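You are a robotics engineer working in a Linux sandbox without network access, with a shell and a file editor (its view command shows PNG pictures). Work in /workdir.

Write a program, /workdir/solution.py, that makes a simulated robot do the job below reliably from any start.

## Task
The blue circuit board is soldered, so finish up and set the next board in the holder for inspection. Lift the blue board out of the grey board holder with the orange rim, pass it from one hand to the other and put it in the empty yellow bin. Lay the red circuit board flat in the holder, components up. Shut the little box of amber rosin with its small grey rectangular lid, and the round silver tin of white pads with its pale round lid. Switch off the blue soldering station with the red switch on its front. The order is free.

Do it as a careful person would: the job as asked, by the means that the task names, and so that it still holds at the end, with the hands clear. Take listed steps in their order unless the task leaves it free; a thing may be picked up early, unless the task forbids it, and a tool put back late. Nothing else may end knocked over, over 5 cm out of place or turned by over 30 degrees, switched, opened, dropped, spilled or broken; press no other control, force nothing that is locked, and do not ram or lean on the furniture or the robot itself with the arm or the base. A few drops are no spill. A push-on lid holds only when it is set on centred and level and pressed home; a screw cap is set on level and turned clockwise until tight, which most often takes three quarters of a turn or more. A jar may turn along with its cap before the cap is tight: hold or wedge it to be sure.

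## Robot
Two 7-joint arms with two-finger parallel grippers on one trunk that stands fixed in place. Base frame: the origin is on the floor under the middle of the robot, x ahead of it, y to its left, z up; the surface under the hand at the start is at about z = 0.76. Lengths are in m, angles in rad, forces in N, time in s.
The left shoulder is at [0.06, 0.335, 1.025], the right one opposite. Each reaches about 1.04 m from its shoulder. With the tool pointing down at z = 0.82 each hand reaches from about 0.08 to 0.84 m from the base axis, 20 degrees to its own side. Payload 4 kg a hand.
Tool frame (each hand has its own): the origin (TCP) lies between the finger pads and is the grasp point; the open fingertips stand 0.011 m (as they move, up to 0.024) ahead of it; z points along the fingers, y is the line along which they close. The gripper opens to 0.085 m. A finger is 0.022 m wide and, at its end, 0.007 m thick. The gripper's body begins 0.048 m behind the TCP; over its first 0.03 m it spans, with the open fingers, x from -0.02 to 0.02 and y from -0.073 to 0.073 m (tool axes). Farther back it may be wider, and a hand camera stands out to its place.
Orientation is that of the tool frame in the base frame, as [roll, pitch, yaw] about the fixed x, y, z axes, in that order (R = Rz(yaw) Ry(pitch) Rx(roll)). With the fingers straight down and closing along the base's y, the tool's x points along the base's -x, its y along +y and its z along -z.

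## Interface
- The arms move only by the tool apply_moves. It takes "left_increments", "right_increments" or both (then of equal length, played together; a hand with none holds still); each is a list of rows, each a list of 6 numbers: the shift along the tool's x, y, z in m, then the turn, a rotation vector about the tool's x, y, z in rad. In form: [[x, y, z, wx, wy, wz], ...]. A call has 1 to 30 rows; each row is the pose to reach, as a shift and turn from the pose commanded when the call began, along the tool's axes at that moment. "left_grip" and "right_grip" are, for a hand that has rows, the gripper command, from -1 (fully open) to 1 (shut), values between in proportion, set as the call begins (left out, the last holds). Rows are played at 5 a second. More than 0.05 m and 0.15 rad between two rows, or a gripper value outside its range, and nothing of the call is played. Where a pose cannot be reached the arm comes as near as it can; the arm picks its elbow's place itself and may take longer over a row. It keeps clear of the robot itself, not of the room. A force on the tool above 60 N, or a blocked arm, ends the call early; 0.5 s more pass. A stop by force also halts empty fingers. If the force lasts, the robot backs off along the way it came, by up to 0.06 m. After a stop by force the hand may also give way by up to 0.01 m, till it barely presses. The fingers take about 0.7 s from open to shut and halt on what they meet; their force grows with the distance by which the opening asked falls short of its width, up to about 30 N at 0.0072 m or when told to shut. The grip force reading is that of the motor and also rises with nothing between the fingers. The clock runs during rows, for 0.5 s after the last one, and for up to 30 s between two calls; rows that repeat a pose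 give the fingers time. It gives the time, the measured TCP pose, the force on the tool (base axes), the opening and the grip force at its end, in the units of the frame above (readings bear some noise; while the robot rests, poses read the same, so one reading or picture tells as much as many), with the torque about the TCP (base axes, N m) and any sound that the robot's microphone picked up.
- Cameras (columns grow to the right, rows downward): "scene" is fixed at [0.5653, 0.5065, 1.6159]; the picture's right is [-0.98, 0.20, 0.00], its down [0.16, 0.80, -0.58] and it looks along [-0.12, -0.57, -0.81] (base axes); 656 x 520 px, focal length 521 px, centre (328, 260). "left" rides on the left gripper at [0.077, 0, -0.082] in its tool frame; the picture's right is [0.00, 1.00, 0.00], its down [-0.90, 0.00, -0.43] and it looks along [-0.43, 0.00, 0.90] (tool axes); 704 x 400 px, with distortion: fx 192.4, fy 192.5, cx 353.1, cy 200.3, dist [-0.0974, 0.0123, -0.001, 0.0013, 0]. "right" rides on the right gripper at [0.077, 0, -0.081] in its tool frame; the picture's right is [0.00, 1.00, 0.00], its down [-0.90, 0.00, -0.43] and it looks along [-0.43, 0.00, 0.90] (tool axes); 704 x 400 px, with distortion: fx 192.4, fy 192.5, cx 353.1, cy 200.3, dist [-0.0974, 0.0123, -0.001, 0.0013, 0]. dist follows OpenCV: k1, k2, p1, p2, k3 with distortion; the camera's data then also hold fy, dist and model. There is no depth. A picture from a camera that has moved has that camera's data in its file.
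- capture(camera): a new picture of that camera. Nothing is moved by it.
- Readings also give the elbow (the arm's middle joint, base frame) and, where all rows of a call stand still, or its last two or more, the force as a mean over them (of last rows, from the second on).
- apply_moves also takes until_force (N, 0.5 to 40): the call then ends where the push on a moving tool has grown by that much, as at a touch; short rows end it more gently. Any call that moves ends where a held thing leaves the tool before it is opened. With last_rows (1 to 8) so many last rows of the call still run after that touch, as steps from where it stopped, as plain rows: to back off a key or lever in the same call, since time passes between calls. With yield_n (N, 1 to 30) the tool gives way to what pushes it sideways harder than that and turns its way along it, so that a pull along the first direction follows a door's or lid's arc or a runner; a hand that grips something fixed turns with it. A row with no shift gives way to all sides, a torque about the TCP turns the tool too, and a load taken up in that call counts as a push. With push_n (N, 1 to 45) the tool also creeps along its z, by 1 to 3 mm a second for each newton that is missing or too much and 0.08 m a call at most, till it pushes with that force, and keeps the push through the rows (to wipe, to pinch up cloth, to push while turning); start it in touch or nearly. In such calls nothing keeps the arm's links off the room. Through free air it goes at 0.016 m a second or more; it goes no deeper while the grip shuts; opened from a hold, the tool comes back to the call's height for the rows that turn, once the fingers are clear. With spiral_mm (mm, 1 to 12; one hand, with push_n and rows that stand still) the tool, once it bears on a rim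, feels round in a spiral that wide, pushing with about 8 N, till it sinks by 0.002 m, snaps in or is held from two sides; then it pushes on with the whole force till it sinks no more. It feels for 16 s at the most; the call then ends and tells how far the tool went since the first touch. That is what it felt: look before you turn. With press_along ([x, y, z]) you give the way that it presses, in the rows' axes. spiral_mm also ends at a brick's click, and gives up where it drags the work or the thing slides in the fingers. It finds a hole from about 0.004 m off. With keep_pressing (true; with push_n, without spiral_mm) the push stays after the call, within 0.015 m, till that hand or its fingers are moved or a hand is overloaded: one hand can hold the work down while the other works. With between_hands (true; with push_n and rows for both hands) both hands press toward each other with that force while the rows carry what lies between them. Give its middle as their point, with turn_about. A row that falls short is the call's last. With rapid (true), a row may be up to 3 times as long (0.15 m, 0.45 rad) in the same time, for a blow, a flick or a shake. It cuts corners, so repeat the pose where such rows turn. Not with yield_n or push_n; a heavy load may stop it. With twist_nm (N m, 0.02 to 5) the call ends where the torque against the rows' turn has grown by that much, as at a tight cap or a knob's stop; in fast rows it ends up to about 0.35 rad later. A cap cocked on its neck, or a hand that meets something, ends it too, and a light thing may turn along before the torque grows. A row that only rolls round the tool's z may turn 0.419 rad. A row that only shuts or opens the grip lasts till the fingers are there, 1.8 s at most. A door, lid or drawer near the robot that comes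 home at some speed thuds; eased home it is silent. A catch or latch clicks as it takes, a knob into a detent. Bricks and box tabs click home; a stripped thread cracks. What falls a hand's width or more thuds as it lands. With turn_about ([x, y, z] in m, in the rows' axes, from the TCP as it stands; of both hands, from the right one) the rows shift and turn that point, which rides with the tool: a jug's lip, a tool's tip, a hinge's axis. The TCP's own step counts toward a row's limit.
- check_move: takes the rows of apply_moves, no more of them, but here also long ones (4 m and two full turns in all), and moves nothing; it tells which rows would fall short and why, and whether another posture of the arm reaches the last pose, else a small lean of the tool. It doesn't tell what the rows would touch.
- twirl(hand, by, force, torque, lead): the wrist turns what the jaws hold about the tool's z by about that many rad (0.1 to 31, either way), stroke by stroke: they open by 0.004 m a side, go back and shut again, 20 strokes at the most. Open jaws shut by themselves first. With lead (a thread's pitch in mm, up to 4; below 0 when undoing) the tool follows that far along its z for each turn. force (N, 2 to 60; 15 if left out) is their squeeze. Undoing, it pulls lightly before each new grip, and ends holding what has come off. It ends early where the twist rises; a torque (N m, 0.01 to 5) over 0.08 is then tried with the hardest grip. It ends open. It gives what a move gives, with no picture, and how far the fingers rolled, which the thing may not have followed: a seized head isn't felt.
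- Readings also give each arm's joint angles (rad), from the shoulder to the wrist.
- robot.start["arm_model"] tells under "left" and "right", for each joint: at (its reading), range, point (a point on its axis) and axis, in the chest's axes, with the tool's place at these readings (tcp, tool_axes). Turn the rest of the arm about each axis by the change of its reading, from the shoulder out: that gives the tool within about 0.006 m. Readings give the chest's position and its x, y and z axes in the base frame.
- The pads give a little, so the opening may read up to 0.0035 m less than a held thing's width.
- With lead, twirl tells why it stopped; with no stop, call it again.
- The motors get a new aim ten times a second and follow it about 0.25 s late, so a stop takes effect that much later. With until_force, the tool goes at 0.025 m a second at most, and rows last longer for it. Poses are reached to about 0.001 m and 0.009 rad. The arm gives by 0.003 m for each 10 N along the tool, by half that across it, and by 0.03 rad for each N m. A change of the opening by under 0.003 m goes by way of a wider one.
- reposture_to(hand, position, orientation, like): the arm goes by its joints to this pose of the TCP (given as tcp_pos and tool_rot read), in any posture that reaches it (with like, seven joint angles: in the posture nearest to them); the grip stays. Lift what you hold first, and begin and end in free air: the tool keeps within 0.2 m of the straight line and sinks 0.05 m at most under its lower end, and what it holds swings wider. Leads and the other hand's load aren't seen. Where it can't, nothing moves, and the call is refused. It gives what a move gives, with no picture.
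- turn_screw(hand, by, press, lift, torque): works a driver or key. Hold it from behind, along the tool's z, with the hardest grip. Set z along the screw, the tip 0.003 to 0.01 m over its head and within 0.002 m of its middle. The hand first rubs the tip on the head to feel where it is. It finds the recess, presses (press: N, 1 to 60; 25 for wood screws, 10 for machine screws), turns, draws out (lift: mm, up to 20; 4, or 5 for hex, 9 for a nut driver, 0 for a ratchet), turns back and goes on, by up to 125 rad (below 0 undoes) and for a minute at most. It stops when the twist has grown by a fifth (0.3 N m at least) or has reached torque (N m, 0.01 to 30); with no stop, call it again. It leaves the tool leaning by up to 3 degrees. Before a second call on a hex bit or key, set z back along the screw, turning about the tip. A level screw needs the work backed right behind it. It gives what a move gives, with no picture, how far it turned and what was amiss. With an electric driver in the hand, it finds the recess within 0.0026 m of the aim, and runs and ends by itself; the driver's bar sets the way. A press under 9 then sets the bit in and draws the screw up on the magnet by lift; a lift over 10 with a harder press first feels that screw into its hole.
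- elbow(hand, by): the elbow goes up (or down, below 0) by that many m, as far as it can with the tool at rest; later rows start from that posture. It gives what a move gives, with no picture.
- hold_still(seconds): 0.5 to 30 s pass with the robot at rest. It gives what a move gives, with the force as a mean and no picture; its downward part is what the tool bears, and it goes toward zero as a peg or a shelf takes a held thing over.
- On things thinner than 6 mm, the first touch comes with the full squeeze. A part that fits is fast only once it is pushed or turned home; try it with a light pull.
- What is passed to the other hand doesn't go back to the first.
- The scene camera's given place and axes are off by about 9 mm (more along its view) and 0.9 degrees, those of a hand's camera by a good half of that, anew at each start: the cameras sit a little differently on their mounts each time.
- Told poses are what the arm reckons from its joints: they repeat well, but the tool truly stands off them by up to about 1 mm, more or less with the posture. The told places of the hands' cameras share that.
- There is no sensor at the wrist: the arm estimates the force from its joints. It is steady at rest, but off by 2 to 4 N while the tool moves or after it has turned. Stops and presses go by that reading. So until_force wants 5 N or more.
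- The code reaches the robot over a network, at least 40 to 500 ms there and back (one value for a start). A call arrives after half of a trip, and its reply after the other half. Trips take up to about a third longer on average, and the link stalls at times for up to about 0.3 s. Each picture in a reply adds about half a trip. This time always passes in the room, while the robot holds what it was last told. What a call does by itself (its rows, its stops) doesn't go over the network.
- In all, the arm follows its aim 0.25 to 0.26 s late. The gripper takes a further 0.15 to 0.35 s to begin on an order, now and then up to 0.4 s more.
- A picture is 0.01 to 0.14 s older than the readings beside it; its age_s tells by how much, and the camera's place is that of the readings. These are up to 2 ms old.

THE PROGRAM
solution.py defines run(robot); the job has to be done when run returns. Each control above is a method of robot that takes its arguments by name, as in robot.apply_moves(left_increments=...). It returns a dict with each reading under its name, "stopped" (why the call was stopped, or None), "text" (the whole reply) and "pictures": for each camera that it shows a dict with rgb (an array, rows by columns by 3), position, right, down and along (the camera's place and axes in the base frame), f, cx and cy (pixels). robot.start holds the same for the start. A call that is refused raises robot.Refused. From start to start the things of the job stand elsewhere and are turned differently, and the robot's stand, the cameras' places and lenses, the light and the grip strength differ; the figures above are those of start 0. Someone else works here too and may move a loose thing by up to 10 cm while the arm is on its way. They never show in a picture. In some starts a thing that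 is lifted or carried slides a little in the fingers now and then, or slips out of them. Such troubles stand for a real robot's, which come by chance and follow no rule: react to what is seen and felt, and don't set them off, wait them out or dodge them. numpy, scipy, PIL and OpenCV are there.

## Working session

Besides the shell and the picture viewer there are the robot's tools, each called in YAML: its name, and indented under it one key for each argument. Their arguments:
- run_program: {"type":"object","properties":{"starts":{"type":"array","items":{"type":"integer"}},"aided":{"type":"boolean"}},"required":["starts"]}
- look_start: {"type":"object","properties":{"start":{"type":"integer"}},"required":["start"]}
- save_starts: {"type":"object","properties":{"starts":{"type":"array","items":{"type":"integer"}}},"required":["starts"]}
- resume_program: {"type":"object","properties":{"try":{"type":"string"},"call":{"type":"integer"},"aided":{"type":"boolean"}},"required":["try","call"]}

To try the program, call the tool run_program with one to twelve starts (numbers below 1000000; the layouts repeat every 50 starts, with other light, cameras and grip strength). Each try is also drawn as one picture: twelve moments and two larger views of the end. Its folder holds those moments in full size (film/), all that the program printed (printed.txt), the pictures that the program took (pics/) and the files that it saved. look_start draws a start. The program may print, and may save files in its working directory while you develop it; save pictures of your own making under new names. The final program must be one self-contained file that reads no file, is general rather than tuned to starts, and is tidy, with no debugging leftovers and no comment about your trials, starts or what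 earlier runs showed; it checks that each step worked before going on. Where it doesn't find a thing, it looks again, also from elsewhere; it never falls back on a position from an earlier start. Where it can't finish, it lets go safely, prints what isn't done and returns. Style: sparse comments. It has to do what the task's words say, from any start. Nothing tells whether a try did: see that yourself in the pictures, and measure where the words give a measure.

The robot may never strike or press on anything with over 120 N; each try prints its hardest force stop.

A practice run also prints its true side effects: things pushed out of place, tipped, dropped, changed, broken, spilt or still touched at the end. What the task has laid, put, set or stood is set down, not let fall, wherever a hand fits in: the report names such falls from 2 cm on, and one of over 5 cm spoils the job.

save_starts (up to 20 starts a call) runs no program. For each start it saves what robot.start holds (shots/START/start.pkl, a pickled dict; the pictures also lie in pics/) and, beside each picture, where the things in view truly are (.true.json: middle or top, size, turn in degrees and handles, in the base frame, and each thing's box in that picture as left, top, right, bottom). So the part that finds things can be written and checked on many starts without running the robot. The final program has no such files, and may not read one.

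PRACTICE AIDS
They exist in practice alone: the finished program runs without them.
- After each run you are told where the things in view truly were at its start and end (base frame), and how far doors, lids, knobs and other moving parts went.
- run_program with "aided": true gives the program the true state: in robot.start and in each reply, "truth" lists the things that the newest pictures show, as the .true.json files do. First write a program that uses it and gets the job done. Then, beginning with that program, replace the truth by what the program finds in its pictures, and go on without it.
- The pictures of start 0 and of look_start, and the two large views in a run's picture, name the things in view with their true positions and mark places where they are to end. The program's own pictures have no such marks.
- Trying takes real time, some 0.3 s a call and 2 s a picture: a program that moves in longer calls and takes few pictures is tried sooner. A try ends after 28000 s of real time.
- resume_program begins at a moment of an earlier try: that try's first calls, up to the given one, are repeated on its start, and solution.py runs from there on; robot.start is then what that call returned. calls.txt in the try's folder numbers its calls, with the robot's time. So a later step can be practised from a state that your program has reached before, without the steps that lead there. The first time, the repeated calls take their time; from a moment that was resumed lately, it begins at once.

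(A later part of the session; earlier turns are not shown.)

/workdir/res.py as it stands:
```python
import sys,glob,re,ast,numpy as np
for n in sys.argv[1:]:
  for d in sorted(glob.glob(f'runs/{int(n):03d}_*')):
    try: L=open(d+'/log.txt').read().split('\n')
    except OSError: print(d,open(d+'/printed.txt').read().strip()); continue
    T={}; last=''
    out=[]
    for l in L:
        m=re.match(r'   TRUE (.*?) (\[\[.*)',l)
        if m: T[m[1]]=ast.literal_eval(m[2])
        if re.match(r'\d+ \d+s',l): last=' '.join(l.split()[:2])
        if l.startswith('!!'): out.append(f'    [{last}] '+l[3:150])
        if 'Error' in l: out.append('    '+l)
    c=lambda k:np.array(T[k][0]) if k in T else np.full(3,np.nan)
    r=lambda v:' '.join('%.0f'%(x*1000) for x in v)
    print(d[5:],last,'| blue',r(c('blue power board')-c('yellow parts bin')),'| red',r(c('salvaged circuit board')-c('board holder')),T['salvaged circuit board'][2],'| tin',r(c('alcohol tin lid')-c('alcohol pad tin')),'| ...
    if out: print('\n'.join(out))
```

run_program:
  starts: [33,1,2,4,8,19]
  aided: true

```text
start 33: the program ran to its end; ended at 340 s after 192 calls; force stops 0; side effects: none; picture: runs/012_start33/film.png
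truly, at the start (base frame, m): blue power board middle [0.63, 0.17, 0.779], turned -90.0 degrees; yellow parts bin middle [0.382, 0.279, 0.79], turned -93.0 degrees; salvaged circuit board middle [0.393, 0.021, 0.765], turned 172.0 degrees; board holder bed top [0.63, 0.17, 0.774], turned -90.0 degrees; rosin box middle [0.68, -0.232, 0.766], turned 62.0 degrees; alcohol pad tin middle [0.413, 0.105, 0.771], turned 83.0 degrees; soldering station switch middle [0.793, 0.184, 0.803], turned to 12.0 degrees (shut -12.0, open 12.0); alcohol tin lid middle [0.37, 0.17, 0.761], turned -90.0 degrees; rechargeable cell middle [0.628, 0.381, 0.767], turned -113.0 degrees; dust brush middle [0.574, 0.108, 0.765], turned 90.0 degrees; board holder middle [0.63, 0.17, 0.77], turned -90.0 degrees; iron cord middle [0.67, 0.295, 0.771]; rechargeable cell middle [0.616, 0.414, 0.767], turned -82.0 degrees; battery lock slider middle [0.359, -0.131, 0.791], slid to 0.0 (shut 0.0, open 0.003); laptop fan wheel middle [0.399, -0.154, 0.785], turned to 0.0 degrees (shut 0.0, open 360.0); soldering iron middle [0.756, 0.34, 0.803], turned -90.0 degrees
truly, at the end (base frame, m): blue power board middle [0.384, 0.278, 0.769], turned -93.0 degrees; yellow parts bin middle [0.382, 0.279, 0.79], turned -93.0 degrees; salvaged circuit board middle [0.393, 0.021, 0.765], turned 172.0 degrees; board holder bed top [0.63, 0.17, 0.774], turned -90.0 degrees; rosin box middle [0.683, -0.234, 0.766], turned 61.0 degrees; alcohol pad tin middle [0.413, 0.105, 0.771], turned 83.0 degrees; soldering station switch middle [0.793, 0.184, 0.801], turned to -12.0 degrees (shut -12.0, open 12.0); memory module middle [0.404, -0.291, 0.786], turned -96.0 degrees; memory module middle [0.394, -0.29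, 0.782], turned -96.0 degrees; laptop middle [0.433, -0.284, 0.78], turned -96.0 degrees; laptop lid middle [0.434, -0.284, 0.764], turned to -0.0 degrees (shut 0.0, open 130.0); mouse main button middle [0.592, -0.399, 0.779], slid to -0.0 (shut 0.0, open 0.001); computer mouse middle [0.599, -0.428, 0.774], turned -102.0 degrees; mouse wheel middle [0.604, -0.403, 0.776], turned to 0.0 degrees (shut 0.0, open 360.0); first network plug middle [0.517, -0.62, 0.765], turned -90.0 degrees; blue memory bundle middle [0.606, -0.539, 0.785], turned -114.0 degrees
truly, parts that move: soldering station switch turns from -12 (shut) to 12 (open) degrees: 12 at the start, -12 to 12 on the way, -12 at the end; battery lock slider slides from 0 (shut) to 3 (open) mm: 0 at the start, 0 to 0 on the way, 0 at the end; laptop fan wheel turns from 0 (shut) to 360 (open) degrees: 0 at the start, 0 to 0 on the way, 0 at the end; pad enter key slides from 0 (shut) to 3 (open) mm: -0 at the start, -0 to -0 on the way, -0 at the end; pad plus key slides from 0 (shut) to 3 (open) mm: -0 at the start, -0 to -0 on the way, -0 at the end; pad minus key slides from 0 (shut) to 3 (open) mm: -0 at the start, -0 to -0 on the way, -0 at the end; pad full stop key slides from 0 (shut) to 3 (open) mm: -0 at the start, -0 to -0 on the way, -0 at the end; pad three key slides from 0 (shut) to 3 (open) mm: -0 at the start, -0 to -0 on the way, -0 at the end

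start 1: the program ran to its end; ended at 437 s after 260 calls; force stops 0; side effects: none; picture: runs/012_start1/film.png
truly, at the start (base frame, m): blue power board middle [0.58, 0.07, 0.779], turned -90.0 degrees; yellow parts bin middle [0.338, 0.214, 0.79], turned 64.0 degrees; salvaged circuit board middle [0.415, -0.046, 0.765], turned -75.0 degrees; board holder bed top [0.58, 0.07, 0.774], turned -90.0 degrees; rosin box middle [0.546, -0.115, 0.766], turned -34.0 degrees; alcohol pad tin middle [0.302, -0.083, 0.771], turned 78.0 degrees; soldering station switch middle [0.743, 0.084, 0.803], turned to 12.0 degrees (shut -12.0, open 12.0); drive caddy middle [0.466, -0.294, 0.785], turned -96.0 degrees; card reader middle [0.526, -0.19, 0.764], turned 77.0 degrees; laptop fan wheel middle [0.349, -0.254, 0.785], turned to 0.0 degrees (shut 0.0, open 360.0); rosin box lid middle [0.59, -0.28, 0.762], turned -90.0 degrees; battery lock slider middle [0.309, -0.231, 0.791], slid to 0.0 (shut 0.0, open 0.003); memory module middle [0.354, -0.391, 0.786], turned -96.0 degrees; laptop middle [0.383, -0.384, 0.78], turned -96.0 degrees; ashtray collar middle [0.72, -0.361, 0.847], turned -102.0 degrees; laptop lid middle [0.384, -0.384, 0.764], turned to -0.0 degrees (shut 0.0, open 130.0)
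truly, at the end (base frame, m): blue power board middle [0.338, 0.212, 0.769], turned -115.0 degrees; yellow parts bin middle [0.338, 0.214, 0.79], turned 64.0 degrees; salvaged circuit board middle [0.58, 0.069, 0.779], turned -90.0 degrees; board holder bed top [0.58, 0.07, 0.774], turned -90.0 degrees; rosin box middle [0.546, -0.115, 0.766], turned -34.0 degrees; alcohol pad tin middle [0.301, -0.083, 0.771], turned 78.0 degrees; soldering station switch middle [0.743, 0.084, 0.801], turned to -12.0 degrees (shut -12.0, open 12.0); memory module middle [0.354, -0.391, 0.786], turned -96.0 degrees; laptop middle [0.383, -0.384, 0.78], turned -96.0 degrees; memory module middle [0.344, -0.39, 0.782], turned -96.0 degrees; laptop lid middle [0.384, -0.384, 0.764], turned to -0.0 degrees (shut 0.0, open 130.0); drive caddy middle [0.466, -0.294, 0.785], turned -96.0 degrees; mouse main button middle [0.542, -0.499, 0.779], slid to -0.0 (shut 0.0, open 0.001); laptop fan wheel middle [0.349, -0.254, 0.785], turned to 0.0 degrees (shut 0.0, open 360.0); mouse menu button middle [0.567, -0.504, 0.779], slid to -0.0 (shut 0.0, open 0.001); computer mouse middle [0.549, -0.528, 0.774], turned -102.0 degrees
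truly, parts that move: soldering station switch turns from -12 (shut) to 12 (open) degrees: 12 at the start, -12 to 12 on the way, -12 at the end; laptop fan wheel turns from 0 (shut) to 360 (open) degrees: 0 at the start, 0 to 0 on the way, 0 at the end; battery lock slider slides from 0 (shut) to 3 (open) mm: 0 at the start, 0 to 0 on the way, 0 at the end; laptop lid turns from 0 (shut) to 130 (open) degrees: -0 at the start, -0 to -0 on the way, -0 at the end; pad plus key slides from 0 (shut) to 3 (open) mm: -0 at the start, -0 to -0 on the way, -0 at the end; pad minus key slides from 0 (shut) to 3 (open) mm: -0 at the start, -0 to -0 on the way, -0 at the end; pad enter key slides from 0 (shut) to 3 (open) mm: -0 at the start, -0 to -0 on the way, -0 at the end; pad six key slides from 0 (shut) to 3 (open) mm: -0 at the start, -0 to -0 on the way, -0 at the end

start 2: the program ran to its end; ended at 316 s after 200 calls; force stops 0; side effects: none; picture: runs/012_start2/film.png
truly, at the start (base frame, m): blue power board middle [0.63, 0.12, 0.779], turned -90.0 degrees; yellow parts bin middle [0.354, 0.473, 0.79], turned -178.0 degrees; salvaged circuit board middle [0.482, 0.149, 0.765], turned -123.0 degrees; board holder bed top [0.63, 0.12, 0.774], turned -90.0 degrees; rosin box middle [0.681, -0.2, 0.766], turned -100.0 degrees; alcohol pad tin middle [0.372, 0.051, 0.771], turned 167.0 degrees; soldering station switch middle [0.793, 0.134, 0.803], turned to 12.0 degrees (shut -12.0, open 12.0); battery lock slider middle [0.359, -0.181, 0.791], slid to 0.0 (shut 0.0, open 0.003); laptop fan wheel middle [0.399, -0.204, 0.785], turned to 0.0 degrees (shut 0.0, open 360.0); drive caddy middle [0.517, -0.244, 0.785], turned -96.0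 degrees; card reader middle [0.576, -0.14, 0.764], turned 77.0 degrees; memory module middle [0.404, -0.341, 0.786], turned -96.0 degrees; solder reel middle [0.5, 0.514, 0.793], turned -90.0 degrees; dust brush middle [0.574, 0.059, 0.765], turned 90.0 degrees; memory module middle [0.394, -0.34, 0.782], turned -96.0 degrees; laptop lid middle [0.434, -0.334, 0.764], turned to -0.0 degrees (shut 0.0, open 130.0)
truly, at the end (base frame, m): blue power board middle [0.364, 0.458, 0.769], turned 111.0 degrees; yellow parts bin middle [0.354, 0.473, 0.79], turned -178.0 degrees; salvaged circuit board middle [0.63, 0.12, 0.779], turned -90.0 degrees; board holder bed top [0.63, 0.12, 0.774], turned -90.0 degrees; rosin box middle [0.683, -0.2, 0.766], turned -100.0 degrees; alcohol pad tin middle [0.372, 0.05, 0.771], turned 167.0 degrees; soldering station switch middle [0.793, 0.134, 0.801], turned to -12.0 degrees (shut -12.0, open 12.0); memory module middle [0.404, -0.341, 0.786], turned -96.0 degrees; memory module middle [0.394, -0.34, 0.782], turned -96.0 degrees; laptop middle [0.433, -0.334, 0.78], turned -96.0 degrees; solder reel middle [0.5, 0.514, 0.793], turned -90.0 degrees; pad enter key middle [0.382, 0.6, 0.777], slid to -0.0 (shut 0.0, open 0.003); pad plus key middle [0.42, 0.6, 0.778], slid to -0.0 (shut 0.0, open 0.003); pad full stop key middle [0.372, 0.619, 0.776], slid to -0.0 (shut 0.0, open 0.003); laptop lid middle [0.434, -0.334, 0.764], turned to -0.0 degrees (shut 0.0, open 130.0); pad three key middle [0.391, 0.619, 0.777], slid to -0.0 (shut 0.0, open 0.003)
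truly, parts that move: soldering station switch turns from -12 (shut) to 12 (open) degrees: 12 at the start, -12 to 12 on the way, -12 at the end; battery lock slider slides from 0 (shut) to 3 (open) mm: 0 at the start, 0 to 0 on the way, 0 at the end; laptop fan wheel turns from 0 (shut) to 360 (open) degrees: 0 at the start, 0 to 0 on the way, 0 at the end; laptop lid turns from 0 (shut) to 130 (open) degrees: -0 at the start, -0 to -0 on the way, -0 at the end; pad enter key slides from 0 (shut) to 3 (open) mm: -0 at the start, -0 to -0 on the way, -0 at the end; pad plus key slides from 0 (shut) to 3 (open) mm: -0 at the start, -0 to -0 on the way, -0 at the end; pad minus key slides from 0 (shut) to 3 (open) mm: -0 at the start, -0 to -0 on the way, -0 at the end; pad three key slides from 0 (shut) to 3 (open) mm: -0 at the start, -0 to -0 on the way, -0 at the end

start 4: the program ran to its end; ended at 338 s after 218 calls; force stops 0; side effects: none; picture: runs/012_start4/film.png
truly, at the start (base frame, m): blue power board middle [0.58, 0.07, 0.779], turned -90.0 degrees; yellow parts bin middle [0.418, 0.254, 0.79], turned -12.0 degrees; salvaged circuit board middle [0.456, -0.042, 0.765], turned -36.0 degrees; board holder bed top [0.58, 0.07, 0.774], turned -90.0 degrees; rosin box middle [0.665, -0.079, 0.766], turned 38.0 degrees; alcohol pad tin middle [0.323, -0.012, 0.771], turned -21.0 degrees; soldering station switch middle [0.743, 0.084, 0.803], turned to 12.0 degrees (shut -12.0, open 12.0); card reader middle [0.526, -0.19, 0.764], turned 77.0 degrees; drive caddy middle [0.466, -0.294, 0.785], turned -96.0 degrees; rosin box lid middle [0.59, -0.28, 0.762], turned -90.0 degrees; laptop fan wheel middle [0.349, -0.254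, 0.785], turned to 0.0 degrees (shut 0.0, open 360.0); rechargeable cell middle [0.578, 0.281, 0.767], turned -113.0 degrees; soldering iron middle [0.706, 0.24, 0.803], turned -90.0 degrees; rechargeable cell middle [0.566, 0.314, 0.767], turned -82.0 degrees; iron cord middle [0.62, 0.195, 0.771]; screw carton lid middle [0.699, -0.17, 0.777], turned -98.0 degrees
truly, at the end (base frame, m): blue power board middle [0.432, 0.283, 0.769], turned -117.0 degrees; yellow parts bin middle [0.418, 0.254, 0.79], turned -12.0 degrees; salvaged circuit board middle [0.58, 0.069, 0.779], turned -90.0 degrees; board holder bed top [0.58, 0.07, 0.774], turned -90.0 degrees; rosin box middle [0.667, -0.078, 0.766], turned 38.0 degrees; alcohol pad tin middle [0.331, -0.069, 0.771], turned -20.0 degrees; soldering station switch middle [0.743, 0.084, 0.801], turned to -12.0 degrees (shut -12.0, open 12.0); memory module middle [0.354, -0.391, 0.786], turned -96.0 degrees; laptop middle [0.383, -0.384, 0.78], turned -96.0 degrees; memory module middle [0.344, -0.39, 0.782], turned -96.0 degrees; solder reel middle [0.45, 0.463, 0.793], turned -90.0 degrees; pad plus key middle [0.37, 0.55, 0.778], slid to -0.0 (shut 0.0, open 0.003); pad minus key middle [0.399, 0.55, 0.778], slid to -0.0 (shut 0.0, open 0.003); pad enter key middle [0.332, 0.55, 0.777], slid to -0.0 (shut 0.0, open 0.003); pad six key middle [0.361, 0.569, 0.777], slid to -0.0 (shut 0.0, open 0.003); pad nine key middle [0.38, 0.569, 0.778], slid to -0.0 (shut 0.0, open 0.003)
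truly, parts that move: soldering station switch turns from -12 (shut) to 12 (open) degrees: 12 at the start, -12 to 12 on the way, -12 at the end; laptop fan wheel turns from 0 (shut) to 360 (open) degrees: 0 at the start, 0 to 0 on the way, 0 at the end; pad plus key slides from 0 (shut) to 3 (open) mm: -0 at the start, -0 to -0 on the way, -0 at the end; pad minus key slides from 0 (shut) to 3 (open) mm: -0 at the start, -0 to -0 on the way, -0 at the end; pad enter key slides from 0 (shut) to 3 (open) mm: -0 at the start, -0 to -0 on the way, -0 at the end; pad six key slides from 0 (shut) to 3 (open) mm: -0 at the start, -0 to -0 on the way, -0 at the end; pad nine key slides from 0 (shut) to 3 (open) mm: -0 at the start, -0 to -0 on the way, -0 at the end; pad three key slides from 0 (shut) to 3 (open) mm: -0 at the start, -0 to -0 on the way, -0 at the end

start 8: the program ran to its end; ended at 328 s after 197 calls; force stops 0; side effects: none; picture: runs/012_start8/film.png
truly, at the start (base frame, m): blue power board middle [0.58, 0.12, 0.779], turned -90.0 degrees; yellow parts bin middle [0.339, 0.321, 0.79], turned 98.0 degrees; salvaged circuit board middle [0.361, -0.034, 0.765], turned 164.0 degrees; board holder bed top [0.58, 0.12, 0.774], turned -90.0 degrees; rosin box middle [0.553, -0.182, 0.766], turned -70.0 degrees; alcohol pad tin middle [0.313, 0.2, 0.771], turned -174.0 degrees; soldering station switch middle [0.743, 0.134, 0.803], turned to 12.0 degrees (shut -12.0, open 12.0); battery lock slider middle [0.309, -0.181, 0.791], slid to 0.0 (shut 0.0, open 0.003); laptop fan wheel middle [0.349, -0.204, 0.785], turned to 0.0 degrees (shut 0.0, open 360.0); alcohol tin lid middle [0.32, 0.12, 0.761], turned -90.0 degrees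; dust brush middle [0.524, 0.058, 0.765], turned 90.0 degrees; card reader middle [0.526, -0.14, 0.764], turned 77.0 degrees; drive caddy middle [0.466, -0.244, 0.785], turned -96.0 degrees; solder reel middle [0.45, 0.513, 0.793], turned -90.0 degrees; rechargeable cell middle [0.566, 0.364, 0.767], turned -82.0 degrees; rechargeable cell middle [0.578, 0.331, 0.767], turned -113.0 degrees
truly, at the end (base frame, m): blue power board middle [0.339, 0.321, 0.769], turned 100.0 degrees; yellow parts bin middle [0.339, 0.321, 0.79], turned 98.0 degrees; salvaged circuit board middle [0.58, 0.12, 0.779], turned -90.0 degrees; board holder bed top [0.58, 0.12, 0.774], turned -90.0 degrees; rosin box middle [0.554, -0.182, 0.766], turned -70.0 degrees; alcohol pad tin middle [0.313, 0.2, 0.771], turned -174.0 degrees; soldering station switch middle [0.743, 0.134, 0.801], turned to -12.0 degrees (shut -12.0, open 12.0); solder reel middle [0.45, 0.513, 0.793], turned -90.0 degrees; memory module middle [0.354, -0.341, 0.786], turned -96.0 degrees; laptop middle [0.383, -0.334, 0.78], turned -96.0 degrees; memory module middle [0.344, -0.34, 0.782], turned -96.0 degrees; pad plus key middle [0.37, 0.6, 0.778], slid to -0.0 (shut 0.0, open 0.003); pad enter key middle [0.332, 0.6, 0.777], slid to -0.0 (shut 0.0, open 0.003); laptop lid middle [0.384, -0.334, 0.764], turned to -0.0 degrees (shut 0.0, open 130.0); pad three key middle [0.342, 0.619, 0.777], slid to -0.0 (shut 0.0, open 0.003); pad full stop key middle [0.323, 0.619, 0.776], slid to -0.0 (shut 0.0, open 0.003)
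truly, parts that move: soldering station switch turns from -12 (shut) to 12 (open) degrees: 12 at the start, -12 to 12 on the way, -12 at the end; battery lock slider slides from 0 (shut) to 3 (open) mm: 0 at the start, 0 to 0 on the way, 0 at the end; laptop fan wheel turns from 0 (shut) to 360 (open) degrees: 0 at the start, 0 to 0 on the way, 0 at the end; pad plus key slides from 0 (shut) to 3 (open) mm: -0 at the start, -0 to -0 on the way, -0 at the end; pad enter key slides from 0 (shut) to 3 (open) mm: -0 at the start, -0 to -0 on the way, -0 at the end; pad minus key slides from 0 (shut) to 3 (open) mm: -0 at the start, -0 to -0 on the way, -0 at the end; pad six key slides from 0 (shut) to 3 (open) mm: -0 at the start, -0 to -0 on the way, -0 at the end; pad nine key slides from 0 (shut) to 3 (open) mm: -0 at the start, -0 to -0 on the way, -0 at the end

start 19: the program ran to its end; ended at 402 s after 247 calls; force stops 0; side effects: none; picture: runs/012_start19/film.png
truly, at the start (base frame, m): blue power board middle [0.53, 0.17, 0.779], turned -90.0 degrees; yellow parts bin middle [0.324, 0.311, 0.79], turned -46.0 degrees; salvaged circuit board middle [0.411, 0.009, 0.765], turned 82.0 degrees; board holder bed top [0.53, 0.17, 0.774], turned -90.0 degrees; rosin box middle [0.563, -0.313, 0.766], turned 164.0 degrees; alcohol pad tin middle [0.267, 0.094, 0.771], turned -98.0 degrees; soldering station switch middle [0.693, 0.184, 0.803], turned to 12.0 degrees (shut -12.0, open 12.0); soldering iron middle [0.656, 0.34, 0.803], turned -90.0 degrees; iron cord middle [0.57, 0.295, 0.771]; rechargeable cell middle [0.528, 0.381, 0.767], turned -113.0 degrees; board holder middle [0.53, 0.17, 0.77], turned -90.0 degrees;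 rechargeable cell middle [0.516, 0.414, 0.767], turned -82.0 degrees; drive caddy middle [0.416, -0.194, 0.785], turned -96.0 degrees; paste spreader middle [0.61, 0.23, 0.764], turned -82.0 degrees; dust brush middle [0.474, 0.108, 0.765], turned 90.0 degrees; iron heat dial middle [0.683, 0.224, 0.8], turned to -120.0 degrees (shut -120.0, open 120.0)
truly, at the end (base frame, m): blue power board middle [0.415, -0.064, 0.765], turned 80.0 degrees; yellow parts bin middle [0.324, 0.311, 0.79], turned -46.0 degrees; salvaged circuit board middle [0.411, 0.012, 0.765], turned 85.0 degrees; board holder bed top [0.53, 0.17, 0.774], turned -90.0 degrees; rosin box middle [0.563, -0.314, 0.766], turned 165.0 degrees; alcohol pad tin middle [0.267, 0.094, 0.771], turned -98.0 degrees; soldering station switch middle [0.693, 0.184, 0.801], turned to -12.0 degrees (shut -12.0, open 12.0); solder reel middle [0.4, 0.563, 0.793], turned -90.0 degrees; mouse main button middle [0.492, -0.399, 0.779], slid to -0.0 (shut 0.0, open 0.001); computer mouse middle [0.499, -0.428, 0.774], turned -102.0 degrees; mouse wheel middle [0.504, -0.403, 0.776], turned to 0.0 degrees (shut 0.0, open 360.0); blue memory bundle middle [0.506, -0.539, 0.785], turned -114.0 degrees; mouse menu button middle [0.517, -0.404, 0.779], slid to -0.0 (shut 0.0, open 0.001); laptop middle [0.333, -0.284, 0.78], turned -96.0 degrees; memory module middle [0.304, -0.291, 0.786], turned -96.0 degrees; green memory bundle middle [0.52, -0.515, 0.77], turned -126.0 degrees
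truly, parts that move: soldering station switch turns from -12 (shut) to 12 (open) degrees: 12 at the start, -12 to 12 on the way, -12 at the end; iron heat dial turns from -120 (shut) to 120 (open) degrees: -120 at the start, -120 to -120 on the way, -120 at the end; pad minus key slides from 0 (shut) to 3 (open) mm: -0 at the start, -0 to -0 on the way, -0 at the end; pad plus key slides from 0 (shut) to 3 (open) mm: -0 at the start, -0 to -0 on the way, -0 at the end; pad enter key slides from 0 (shut) to 3 (open) mm: -0 at the start, -0 to -0 on the way, -0 at the end; pad star key slides from 0 (shut) to 3 (open) mm: -0 at the start, -0 to -0 on the way, -0 at the end; pad nine key slides from 0 (shut) to 3 (open) mm: -0 at the start, -0 to -0 on the way, -0 at the end; laptop fan wheel turns from 0 (shut) to 360 (open) degrees: 0 at the start, 0 to 0 on the way, 0 at the end
```

```bash
cd /workdir; python3 res.py 12
```

```text
012_start1 260 436s | blue 0 -2 -21 | red 0 -1 9 0 | tin 0 0 14 | rosin 44 -165 -4 | sw -12.0
    [201 330s] shut the rosin box: the rosin box is nowhere to be seen
    [240 420s] shut the rosin box: the left hand did not arrive (out of reach)
    [242 421s] shut the rosin box: the left hand did not arrive (out of reach)
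    [244 423s] shut the rosin box: the left hand did not arrive (out of reach)
    [246 425s] shut the rosin box: the left hand did not arrive (out of reach)
    [248 426s] shut the rosin box: the left hand did not arrive (out of reach)
    [248 426s] NOT DONE: shut the rosin box
    [250 428s] take the hands away: the left hand did not arrive (out of reach)
    [252 430s] take the hands away: the left hand did not arrive (out of reach)
    [254 431s] take the hands away: the left hand did not arrive (out of reach)
    [256 433s] take the hands away: the left hand did not arrive (out of reach)
    [258 435s] take the hands away: the left hand did not arrive (out of reach)
    [260 436s] take the hands away: the left hand did not arrive (out of reach)
    [260 436s] NOT DONE: take the hands away
012_start19 247 402s | blue 91 -375 -25 | red -119 -158 -5 0 | tin 3 76 -10 | rosin 0 0 9 | sw -12.0
    [55 103s] shut the tin: the tin lid cannot be reached
    [59 107s] shut the tin: the tin lid cannot be reached
    [63 111s] shut the tin: the tin lid cannot be reached
    [67 115s] shut the tin: the tin lid cannot be reached
    [71 119s] shut the tin: the tin lid cannot be reached
    [75 123s] shut the tin: the tin lid cannot be reached
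    [75 123s] NOT DONE: shut the tin
    [92 151s] put the blue board in the bin: the right hand did not arrive (stopped in row 8 (right hand): the held thing left the tool; the commanded pose is no
    [111 176s] put the blue board in the bin: the right hand did not arrive (stopped in row 2 (right hand): the held thing left the tool; the commanded pose is no
    [147 243s] put the blue board in the bin: the blue board was not brought to the bin's floor
    [155 253s] put the blue board in the bin: apply_moves was refused: row 1 steps farther than a row can; nothing moved
    [165 264s] put the blue board in the bin: apply_moves was refused: row 1 steps farther than a row can; nothing moved
    [172 273s] put the blue board in the bin: the blue board was not brought to the bin's floor
    [172 273s] NOT DONE: put the blue board in the bin
    [185 299s] lay the red board in the holder: the left hand did not arrive (out of reach)
    [190 303s] lay the red board in the holder: the left hand did not arrive (out of reach)
    [192 305s] lay the red board in the holder: the left hand did not arrive (out of reach)
    [194 307s] lay the red board in the holder: the left hand did not arrive (out of reach)
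    [196 309s] lay the red board in the holder: the left hand did not arrive (out of reach)
    [198 311s] lay the red board in the holder: the left hand did not arrive (out of reach)
    [198 311s] NOT DONE: lay the red board in the holder
012_start2 200 316s | blue 10 -15 -21 | red 0 0 9 0 | tin 0 0 14 | rosin 0 0 9 | sw -12.0
012_start33 192 340s | blue 2 -1 -21 | red -237 -149 -5 0 | tin 0 0 14 | rosin 0 0 9 | sw -12.0
    [97 182s] put the blue board in the bin: the fingers missed the blue board
    [142 269s] lay the red board in the holder: the left hand did not arrive (out of reach)
    [146 273s] lay the red board in the holder: the left hand did not arrive (out of reach)
    [150 277s] lay the red board in the holder: the left hand did not arrive (out of reach)
    [154 281s] lay the red board in the holder: the left hand did not arrive (out of reach)
    [158 285s] lay the red board in the holder: the left hand did not arrive (out of reach)
    [162 288s] lay the red board in the holder: the left hand did not arrive (out of reach)
    [162 288s] NOT DONE: lay the red board in the holder
012_start4 218 338s | blue 14 29 -21 | red 0 -1 9 0 | tin 0 0 14 | rosin 0 0 9 | sw -12.0
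    [67 112s] shut the tin: the tin is no longer where it was
    [98 155s] put the blue board in the bin: the right hand did not arrive (stopped in row 7 (right hand): the held thing left the tool; the commanded pose is no
012_start8 197 328s | blue 0 0 -21 | red 0 0 9 0 | tin 0 0 14 | rosin 0 0 9 | sw -12.0
```

```bash
cd /workdir && cat > lg.sh <<'E'
# lg.sh run from to
awk -v a=$2 -v b=$3 '{ if ($1 ~ /^[0-9]+$/) n=$1; if (n>=a && n<=b) print }' runs/$1/log.txt | sed -e 's/stopped in row/STOP/' -e 's/(left hand)://;s/(right hand)://' -e 's/the force on the tool changed by as much as was asked.*/touch/' | cut -c1-${4:-200}
E
sh lg.sh 012_start33 86 98; echo ...; sh lg.sh 012_start33 122 143 260
```

```text
86 164s r move<travel<inspect<locate 548.1 97.3 891.4 | 3.14 0.00 2.29 F -2.0 -0.1 1.0 w 85.3 q 0.8 0.9 0.3 0.9 -0.2 1.4 1.7
87 PIC right look<look_past_load<inspect<locate<pick
88 167s r move<travel<inspect<locate 592.7 137.2 891.3 | -3.14 -0.01 2.29 F -0.1 -2.4 0.1 w 85.3 q 0.7 1.2 0.3 0.2 -0.2 1.7 1.6
89 PIC right look<look_past_load<inspect<locate<pick
  ## rec blue board 629.8 168.9 774.1 yaw -89.9 tilt 0.0 ERR -0.2 -1.1 0.6 yaw 0.1 truetilt 0 shares [0.95, 0.48, 0.46, 0.65, 0.42]
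90 172s r move<travel<pick<pass_blue_board 637.8 197.2 891.8 | 3.14 0.30 -3.09 F 0.0 -2.9 2.0 w 17.6 q 0.8 1.3 0.3 0.2 -0.1 1.5 2.4
91 173s r move<travel<pick<pass_blue_board 637.7 198.1 837.1 | 3.14 0.30 -3.09 F -0.1 0.0 1.2 w 17.6 q 0.9 1.3 0.3 0.4 -0.1 1.3 2.4
92 PIC right look<pick<pass_blue_board<bin_blue_board
  ## fit:pick blue board 630.0 169.2 774.3 yaw -90.0 tilt 0.0 ERR 0.0 -0.8 0.8 yaw 0.0 truetilt 0 shares [0.91]
  ## fit:pick blue board 629.9 168.9 774.4 yaw -89.9 tilt 0.0 ERR -0.1 -1.1 0.9 yaw 0.1 truetilt 0 shares [0.94]
93 175s r move<settle<pick<pass_blue_board 637.2 198.4 816.3 | 3.14 0.30 -3.09 F 1.4 0.3 3.4 w 17.6 q 0.9 1.3 0.3 0.4 -0.1 1.2 2.4
94 177s r settle<pick<pass_blue_board<bin_blue_board 637.8 197.7 816.6 | 3.14 0.30 -3.09 F -0.3 -0.5 0.9 w 17.6 q 0.9 1.3 0.3 0.4 -0.1 1.2 2.4
95 179s r feel<pick<pass_blue_board<bin_blue_board 637.7 197.3 807.6 | 3.14 0.30 -3.09 F 1.7 0.3 -1.8 w 17.6 q 0.9 1.3 0.3 0.5 -0.1 1.2 2.4
96 181s r grip<pick<pass_blue_board<bin_blue_board 638.0 197.4 808.5 | 3.14 0.30 -3.09 F 1.2 1.8 1.5 w 0.0 q 0.9 1.3 0.3 0.5 -0.1 1.2 2.4
97 182s r grip<pick<pass_blue_board<bin_blue_board 637.8 197.5 807.4 | 3.14 0.30 -3.09 F 1.7 2.2 -0.1 w 18.1 q 0.9 1.3 0.3 0.5 -0.1 1.2 2.4
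!! put the blue board in the bin: the fingers missed the blue board
98 186s r rise<travel<inspect<locate 637.5 196.8 889.2 | 3.14 0.30 -3.09 F 0.4 2.2 1.6 w 18.1 q 0.9 1.2 0.3 0.2 -0.1 1.4 2.4
...
122 231s r move<pass_blue_board<bin_blue_board 411.2 -199.0 893.5 | -3.14 0.30 0.05 F -3.7 1.9 0.4 w 18.3 q 0.9 0.7 1.0 1.7 -0.6 1.4 0.3
123 233s r rise<park<use<bin_blue_board 410.5 -199.1 960.2 | 3.14 0.30 0.05 F -3.1 0.3 -1.1 w 18.8 q 0.9 0.6 1.1 1.6 -0.5 1.5 0.3
124 236s r move<park<use<bin_blue_board 379.9 -450.6 1019.5 | -3.14 0.00 1.64 F -1.3 1.8 0.5 w 18.3 q 0.4 0.1 0.9 1.8 -0.1 1.2 2.1
125 238s l move<carry<bin_blue_board 417.4 -59.4 868.2 | 3.14 -0.93 -1.58 F -0.9 -1.2 0.2 w 46.1 q 2.7 -1.3 1.8 2.1 1.5 0.3 -0.1
126 244s l move<carry<bin_blue_board 381.1 257.3 904.7 | -3.14 -0.40 1.51 F 0.6 -2.0 2.4 w 46.1 q 3.0 -0.5 2.2 2.0 0.8 1.2 -2.7
127 246s l move<carry<bin_blue_board 381.3 256.8 873.8 | -3.14 -0.40 1.52 F 0.2 -0.3 0.9 w 46.1 q 3.0 -0.6 2.3 2.1 0.8 1.1 -2.8
128 PIC left look<confirm<bin_blue_board
  ## slid [-0.9 -3.3  0.5] [ 0.3 -0.5  1.6]
  ## held blue board 382.3 279.4 851.2 yaw -93.9 tilt 34.8 ERR -0.6 0.5 -0.3 yaw -0.9 truetilt 31 shares [0.76, 0.43, 0.76, 0.6, 0.42, 0.78, 0.65, 0.43]
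  ## fit:confirm yellow bin 382.4 278.6 759.3 yaw 177.5 tilt 0.0 ERR 0.4 -0.4 -0.7 yaw 0.5 truetilt 0 shares [1.0]
129 248s l move<carry<bin_blue_board 382.5 254.7 873.3 | -3.13 -0.46 1.53 F -0.5 -1.2 0.3 w 46.1 q 3.1 -0.6 2.3 2.0 0.9 1.2 -2.8
130 251s l feel<bin_blue_board 382.8 255.0 813.2 | -3.13 -0.46 1.53 F 1.7 -2.4 2.7 w 46.1 q 3.1 -0.8 2.2 2.1 1.0 1.2 -3.0
131 254s l feel<bin_blue_board 383.7 255.8 802.4 | -3.13 -0.46 1.53 F -0.9 1.7 2.7 w 46.1 q 3.1 -0.9 2.2 2.1 1.1 1.2 -3.1
132 256s l grip<let_go<bin_blue_board 383.6 255.8 802.5 | -3.13 -0.46 1.53 F 0.2 1.6 -1.8 w 57.3 q 3.1 -0.9 2.2 2.1 1.1 1.2 -3.1
133 258s l let_go<bin_blue_board 382.6 254.9 829.5 | -3.13 -0.46 1.53 F 0.2 1.7 -3.0 w 57.3 q 3.0 -0.8 2.2 2.1 1.0 1.3 -3.0
134 259s l rise<travel<inspect<bin_blue_board 382.1 254.7 890.6 | -3.13 -0.46 1.53 F 0.3 1.9 -1.8 w 57.3 q 3.0 -0.7 2.1 2.0 0.9 1.4 -2.9
135 261s l move<travel<inspect<bin_blue_board 354.4 281.2 889.9 | 3.14 0.00 1.54 F -0.1 1.9 -1.0 w 85.3 q 2.2 -0.6 1.7 2.2 0.8 1.0 -2.5
136 PIC left look<look_past_load<inspect<bin_blue_board
137 263s l move<travel<inspect<bin_blue_board 414.0 278.9 889.6 | -3.14 0.00 1.54 F -1.7 2.5 -3.4 w 85.3 q 2.4 -0.7 1.8 2.1 0.8 1.0 -2.5
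138 PIC left look<look_past_load<inspect<bin_blue_board
  ## rec blue board 382.9 275.1 756.1 yaw -92.7 tilt 5.2 ERR -1.6 -3.0 -7.4 yaw 0.3 truetilt 0 shares [0.49, 0.5, 0.81]
139 266s l move<travel<inspect<locate 372.6 41.1 889.8 | -3.14 0.00 0.81 F -1.5 2.5 -1.1 w 85.3 q 3.1 -0.9 1.7 1.8 1.0 1.3 -2.4
140 PIC left look<look_past_load<inspect<locate<pick
141 268s l move<travel<inspect<locate 376.5 38.3 890.3 | 3.14 0.00 0.81 F -1.3 1.1 -1.3 w 85.3 q 3.1 -1.0 1.6 1.8 1.0 1.4 -2.5 left hand out of reach, approached as far as the arm can: row 1 (row 1: joint 1 at its end (1 is at the should
142 269s l move<travel<inspect<locate 379.7 36.4 890.6 | 3.14 0.00 0.82 F -1.3 3.8 -1.7 w 85.3 q 3.1 -1.0 1.6 1.8 1.0 1.4 -2.5 left hand out of reach, approached as far as the arm can: row 1 (row 1: joint 1 at its end (1 is at the should
!! lay the red board in the holder: the left hand did not arrive (out of reach)
143 270s l move<travel<inspect<locate 372.1 42.6 890.3 | 3.14 0.00 0.81 F -1.9 1.8 -1.2 w 85.3 q 3.0 -1.0 1.6 1.9 1.0 1.4 -2.5
```

```bash
cd /workdir && grep '##' runs/012_start1/log.txt | grep rosin; sh lg.sh 012_start1 236 241 300
```

```text
  ## rec rosin box NONE [0.6, 0.55, 0.3, 0.36, 0.32]
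  ## rec rosin lid 590.9 -280.6 759.8 yaw 90.1 tilt 0.0 ERR 0.9 -0.6 -0.2 yaw 0.1 truetilt 0 shares [1.0, 0.61, 0.44, 0.3, 0.68]
  ## rec rosin box NONE [0.77, 0.55, 0.42, 0.37, 0.34, 0.78, 0.56, 0.57, 0.48, 0.4, 0.79, 0.45, 0.6, 0.45, 0.6, 0.77, 0.58, 0.41, 0.37, 0.72, 0.55, 0.63, 0.33, 0.67, 0.33]
  ## rec rosin box NONE [0.59, 0.59, 0.51, 0.62, 0.39, 0.6, 0.74, 0.59, 0.6, 0.67, 0.58, 0.72, 0.53, 0.62, 0.63, 0.65, 0.69, 0.43, 0.54, 0.64, 0.66, 0.49, 0.43, 0.34, 0.57]
  ## rec rosin box NONE [0.61, 0.59, 0.46, 0.62, 0.34, 0.62, 0.71, 0.69, 0.57, 0.69, 0.69, 0.61, 0.56, 0.64, 0.59, 0.72, 0.55, 0.74, 0.62, 0.51, 0.69, 0.41, 0.43, 0.38, 0.47]
  ## rec rosin box 546.0 -112.6 759.7 yaw 146.1 tilt 3.5 ERR -0.0 2.0 0.2 yaw 0.1 truetilt 0 shares [0.78, 0.45, 0.34, 0.57, 0.25, 0.84, 0.39, 0.53]
236 402s l move<survey<whereabouts<nearer_hand 420.4 199.6 938.8 | 3.14 0.00 1.16 F 0.2 0.6 0.7 w 85.2 q -0.0 0.3 -0.5 1.9 -3.0 -1.0 1.5
237 PIC left look<look_past_load<survey<whereabouts<nearer_hand
  ## rec rosin box 546.0 -112.6 759.7 yaw 146.1 tilt 3.5 ERR -0.0 2.0 0.2 yaw 0.1 truetilt 0 shares [0.78, 0.45, 0.34, 0.57, 0.25, 0.84, 0.39, 0.53]
238 414s l rise<park<use<nearer_hand 420.1 199.7 958.4 | 3.14 0.00 1.16 F 0.7 0.9 -0.4 w 85.2 q -0.0 0.3 -0.5 1.8 -3.0 -1.0 1.5
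239 419s l move<park<use<nearer_hand 371.6 415.8 1006.2 | -3.14 -0.01 -1.08 F 0.8 2.0 1.6 w 85.2 q -1.0 1.2 -2.3 1.9 -2.2 -2.0 3.1 left hand out of reach, approached as far as the arm can: row 18 (row 18: joint 6, 7 at its end (1 is at the s
240 420s l move<park<use<nearer_hand 370.1 414.7 1006.1 | -3.14 -0.01 -1.09 F 0.9 1.2 0.4 w 85.2 q -1.0 1.2 -2.3 1.9 -2.2 -2.0 3.1 left hand out of reach, approached as far as the arm can: row 1 (row 1: joint 6, 7 at its end (1 is at the sho
!! shut the rosin box: the left hand did not arrive (out of reach)
241 420s l move<park<use<nearer_hand 370.3 414.7 1005.1 | -3.13 -0.00 -1.09 F -0.2 1.8 0.7 w 85.2 q -1.0 1.2 -2.2 1.9 -2.2 -2.0 3.1 left hand out of reach, approached as far as the arm can: row 1 (row 1: joint 6, 7 at its end (1 is at the sho
```

```bash
cd /workdir && q(){ grep -E '^[0-9]+ [0-9]+s '$2' ' runs/$1/log.txt | awk '{ s=$4; sub(/<[^<]*<[^<]*$/,"",s); for(i=1;i<=NF;i++) if($i=="q") k=i; printf "%s %s %d %d %d  %s %s q %s %s %s %s %s %s %s\n",$1,s,$5,$6,$7,$10,$11,$(k+1),$(k+2),$(k+3),$(k+4),$(k+5),$(k+6),$(k+7)}' | grep -vE 'feel|grip|settle|press|let_go'; }; q 012_start33 l | head -42; echo; q 012_start1 l | tail -42 | head -30
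```

```text
1 move<park 359 469 1020  0.00 -1.64 q 1.5 -0.4 1.5 1.9 0.4 1.3 1.6
20 move 419 329 969  -0.00 -2.64 q 2.1 -0.6 1.6 1.9 0.7 1.3 1.9
22 move 420 99 920  0.00 -2.84 q 2.9 -0.7 1.9 1.8 0.8 1.2 1.6
24 move 580 120 899  -0.00 -2.34 q 3.0 -0.9 2.1 1.3 0.8 1.3 1.4
26 move 420 49 890  0.00 -1.64 q 3.1 -0.8 1.9 1.7 0.9 1.2 0.2
28 move 550 180 900  -0.00 -0.84 q 2.8 -0.8 2.1 1.5 0.8 1.2 -0.0
30 move 600 120 900  -0.90 0.00 q 3.1 -0.8 2.2 2.1 2.1 1.1 -2.3
32 move 500 100 890  -0.40 -0.00 q 2.9 -0.9 1.8 2.0 1.4 1.2 -1.7
34 move 420 200 940  0.00 1.16 q 2.6 -0.7 1.7 1.9 0.8 1.2 -2.3
36 move<travel 712 241 890  -1.00 0.00 q 2.7 -1.0 2.1 2.0 2.5 1.0 -2.1
37 move<travel 711 241 849  -1.00 0.01 q 2.7 -1.1 2.2 2.0 2.6 1.1 -2.1
39 rise<travel 711 242 890  -1.00 0.01 q 2.7 -1.0 2.1 2.0 2.5 1.0 -2.1
40 move<travel 711 181 889  -1.00 0.01 q 2.8 -1.0 2.1 2.0 2.4 1.1 -2.1
41 move<travel 711 181 849  -1.00 0.01 q 2.8 -1.1 2.2 2.0 2.5 1.1 -2.1
43 move<switch_off 725 183 823  -0.90 0.01 q 2.8 -1.1 2.2 1.9 2.4 1.0 -2.0
44 move<switch_off 753 184 803  -0.90 0.01 q 2.9 -1.2 2.2 1.8 2.4 1.0 -2.0
46 switch_off 716 184 823  -0.91 0.01 q 2.8 -1.1 2.2 1.9 2.4 1.1 -2.0
47 rise<travel 714 183 890  -0.90 0.01 q 2.8 -1.0 2.1 1.9 2.2 1.0 -1.9
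48 move<travel 711 182 889  -1.00 0.01 q 2.8 -1.0 2.1 2.0 2.4 1.1 -2.1
49 move<travel 711 181 850  -1.00 0.01 q 2.8 -1.1 2.2 2.0 2.5 1.2 -2.1
51 rise<travel 710 182 890  -1.00 0.01 q 2.8 -1.0 2.1 2.0 2.4 1.1 -2.1
52 move<travel 399 171 889  -0.01 -1.56 q 2.7 -0.9 1.7 2.0 1.0 1.2 0.2
54 move<travel 340 171 888  0.00 -1.56 q 2.7 -0.8 1.6 2.2 0.9 1.2 0.0
55 move<travel 339 169 889  -0.01 -1.56 q 2.6 -0.8 1.6 2.2 0.9 1.2 0.0
57 move<travel 368 170 889  -0.01 -1.67 q 2.7 -0.9 1.6 2.1 0.9 1.2 0.2
58 move<travel 369 169 807  -0.01 -1.67 q 2.8 -1.0 1.8 2.2 1.2 1.1 0.0
64 move<pick 370 170 777  0.00 -1.76 q 2.8 -1.0 1.9 2.2 1.3 1.0 0.1
66 move<pick 369 171 789  0.00 -1.76 q 2.8 -1.0 1.8 2.2 1.2 1.1 0.1
67 move<carry 369 171 849  0.00 -1.76 q 2.7 -0.9 1.7 2.1 1.1 1.2 0.2
68 move<carry 414 176 848  0.01 -1.57 q 2.7 -0.9 1.8 2.0 1.1 1.2 0.2
69 move<carry 413 176 818  0.00 -1.57 q 2.7 -1.0 1.8 2.1 1.1 1.1 0.1
71 move<carry 412 105 818  0.01 -1.49 q 2.9 -1.0 1.9 1.9 1.1 1.1 -0.0
77 rise<travel 412 106 889  0.01 -1.49 q 2.9 -0.9 1.7 1.9 1.0 1.3 0.0
78 move<travel 442 108 889  -0.00 -1.49 q 2.9 -0.9 1.8 1.8 1.0 1.3 0.1
80 move<travel 382 102 890  0.00 -1.49 q 2.9 -0.9 1.7 1.9 0.9 1.2 -0.0
82 rise<park 382 103 960  0.00 -1.49 q 2.8 -0.8 1.6 1.8 0.8 1.4 0.1
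83 move<park 357 469 1019  -0.00 -1.64 q 1.8 -1.1 1.0 1.9 0.9 1.8 0.9
84 move<park 360 469 1019  0.00 -1.64 q 1.8 -1.0 1.1 1.9 0.9 1.8 0.9
113 move<travel 418 -14 889  -0.94 -1.56 q 2.6 -1.3 1.7 2.1 1.3 0.4 0.2
114 move<travel 418 -13 845  -0.94 -1.56 q 2.6 -1.3 1.8 2.1 1.4 0.3 0.1
115 move<travel 416 -13 846  -0.94 -1.56 q 2.6 -1.3 1.8 2.1 1.4 0.3 0.1
125 move 417 -59 868  -0.93 -1.58 q 2.7 -1.3 1.8 2.1 1.5 0.3 -0.1

165 move<travel 550 70 889  -0.00 -1.57 q 0.6 0.7 0.2 1.3 -0.1 1.1 1.2
167 move<survey 419 330 968  0.00 -2.64 q -0.1 0.2 -0.1 1.9 0.0 1.0 2.6
169 move<survey 419 99 919  0.00 -2.84 q 0.4 0.4 -0.2 1.8 0.1 1.0 2.2
171 move<survey 580 119 899  0.00 -2.34 q 0.3 0.7 -0.1 1.3 0.1 1.1 1.9
173 move<survey 419 49 888  -0.00 -1.64 q 0.7 0.5 0.1 1.7 -0.1 0.9 1.0
175 move<survey 549 180 899  0.00 -0.84 q 0.5 0.6 0.3 1.5 -0.2 1.1 0.7
177 move<survey 600 119 899  -0.91 0.00 q 1.0 0.6 0.6 2.1 -0.5 -0.3 -0.1
179 move<survey 499 99 889  -0.40 0.00 q 1.2 0.6 0.9 2.0 -0.5 0.5 -0.1
181 move<survey 419 199 939  0.00 1.16 q 1.2 0.5 1.3 1.9 -0.6 1.1 -0.9
183 rise<park 419 200 959  0.00 1.16 q 1.2 0.5 1.3 1.9 -0.5 1.2 -0.9
184 move<park 359 470 1018  -0.00 -1.64 q 0.4 0.1 1.0 1.9 -0.1 1.2 2.2
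222 move<survey 419 329 968  0.00 -2.64 q 0.6 0.2 0.7 1.9 -0.2 1.1 2.8
224 move<survey 419 99 918  0.00 -2.84 q 0.9 0.4 0.5 1.8 -0.2 1.0 2.5
226 move<survey 580 120 899  -0.00 -2.34 q 0.7 0.8 0.6 1.3 -0.4 1.2 2.3
228 move<survey 420 49 889  -0.01 -1.64 q 1.2 0.6 0.8 1.7 -0.5 1.0 1.5
230 move<survey 551 180 899  -0.00 -0.84 q 0.8 0.8 1.0 1.5 -0.7 1.2 1.1
232 move<survey 600 120 899  -0.90 0.01 q 0.6 0.6 -0.0 2.1 -0.9 -0.6 0.5
234 move<survey 500 99 889  -0.40 0.00 q 0.3 0.5 -0.4 1.9 -2.3 -0.6 1.8
236 move<survey 420 199 938  0.00 1.16 q -0.0 0.3 -0.5 1.9 -3.0 -1.0 1.5
238 rise<park 420 199 958  0.00 1.16 q -0.0 0.3 -0.5 1.8 -3.0 -1.0 1.5
239 move<park 371 415 1006  -0.01 -1.08 q -1.0 1.2 -2.3 1.9 -2.2 -2.0 3.1
240 move<park 370 414 1006  -0.01 -1.09 q -1.0 1.2 -2.3 1.9 -2.2 -2.0 3.1
241 move<park 370 414 1005  -0.00 -1.09 q -1.0 1.2 -2.2 1.9 -2.2 -2.0 3.1
242 move<park 369 414 1005  0.00 -1.10 q -1.0 1.2 -2.3 1.9 -2.2 -2.0 3.1
243 move<park 368 413 1005  -0.00 -1.10 q -1.0 1.2 -2.3 1.9 -2.2 -2.0 3.1
244 move<park 367 413 1005  0.00 -1.10 q -1.0 1.2 -2.3 1.9 -2.2 -2.0 3.1
245 move<park 367 413 1005  0.00 -1.10 q -1.0 1.2 -2.3 1.9 -2.2 -2.0 3.1
246 move<park 366 413 1004  -0.00 -1.10 q -1.0 1.2 -2.3 1.9 -2.2 -2.0 3.1
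247 move<park 366 413 1004  -0.01 -1.11 q -1.0 1.2 -2.3 1.9 -2.2 -2.0 3.1
248 move<park 365 412 1004  -0.01 -1.11 q -1.0 1.2 -2.3 1.9 -2.2 -2.0 3.1
```

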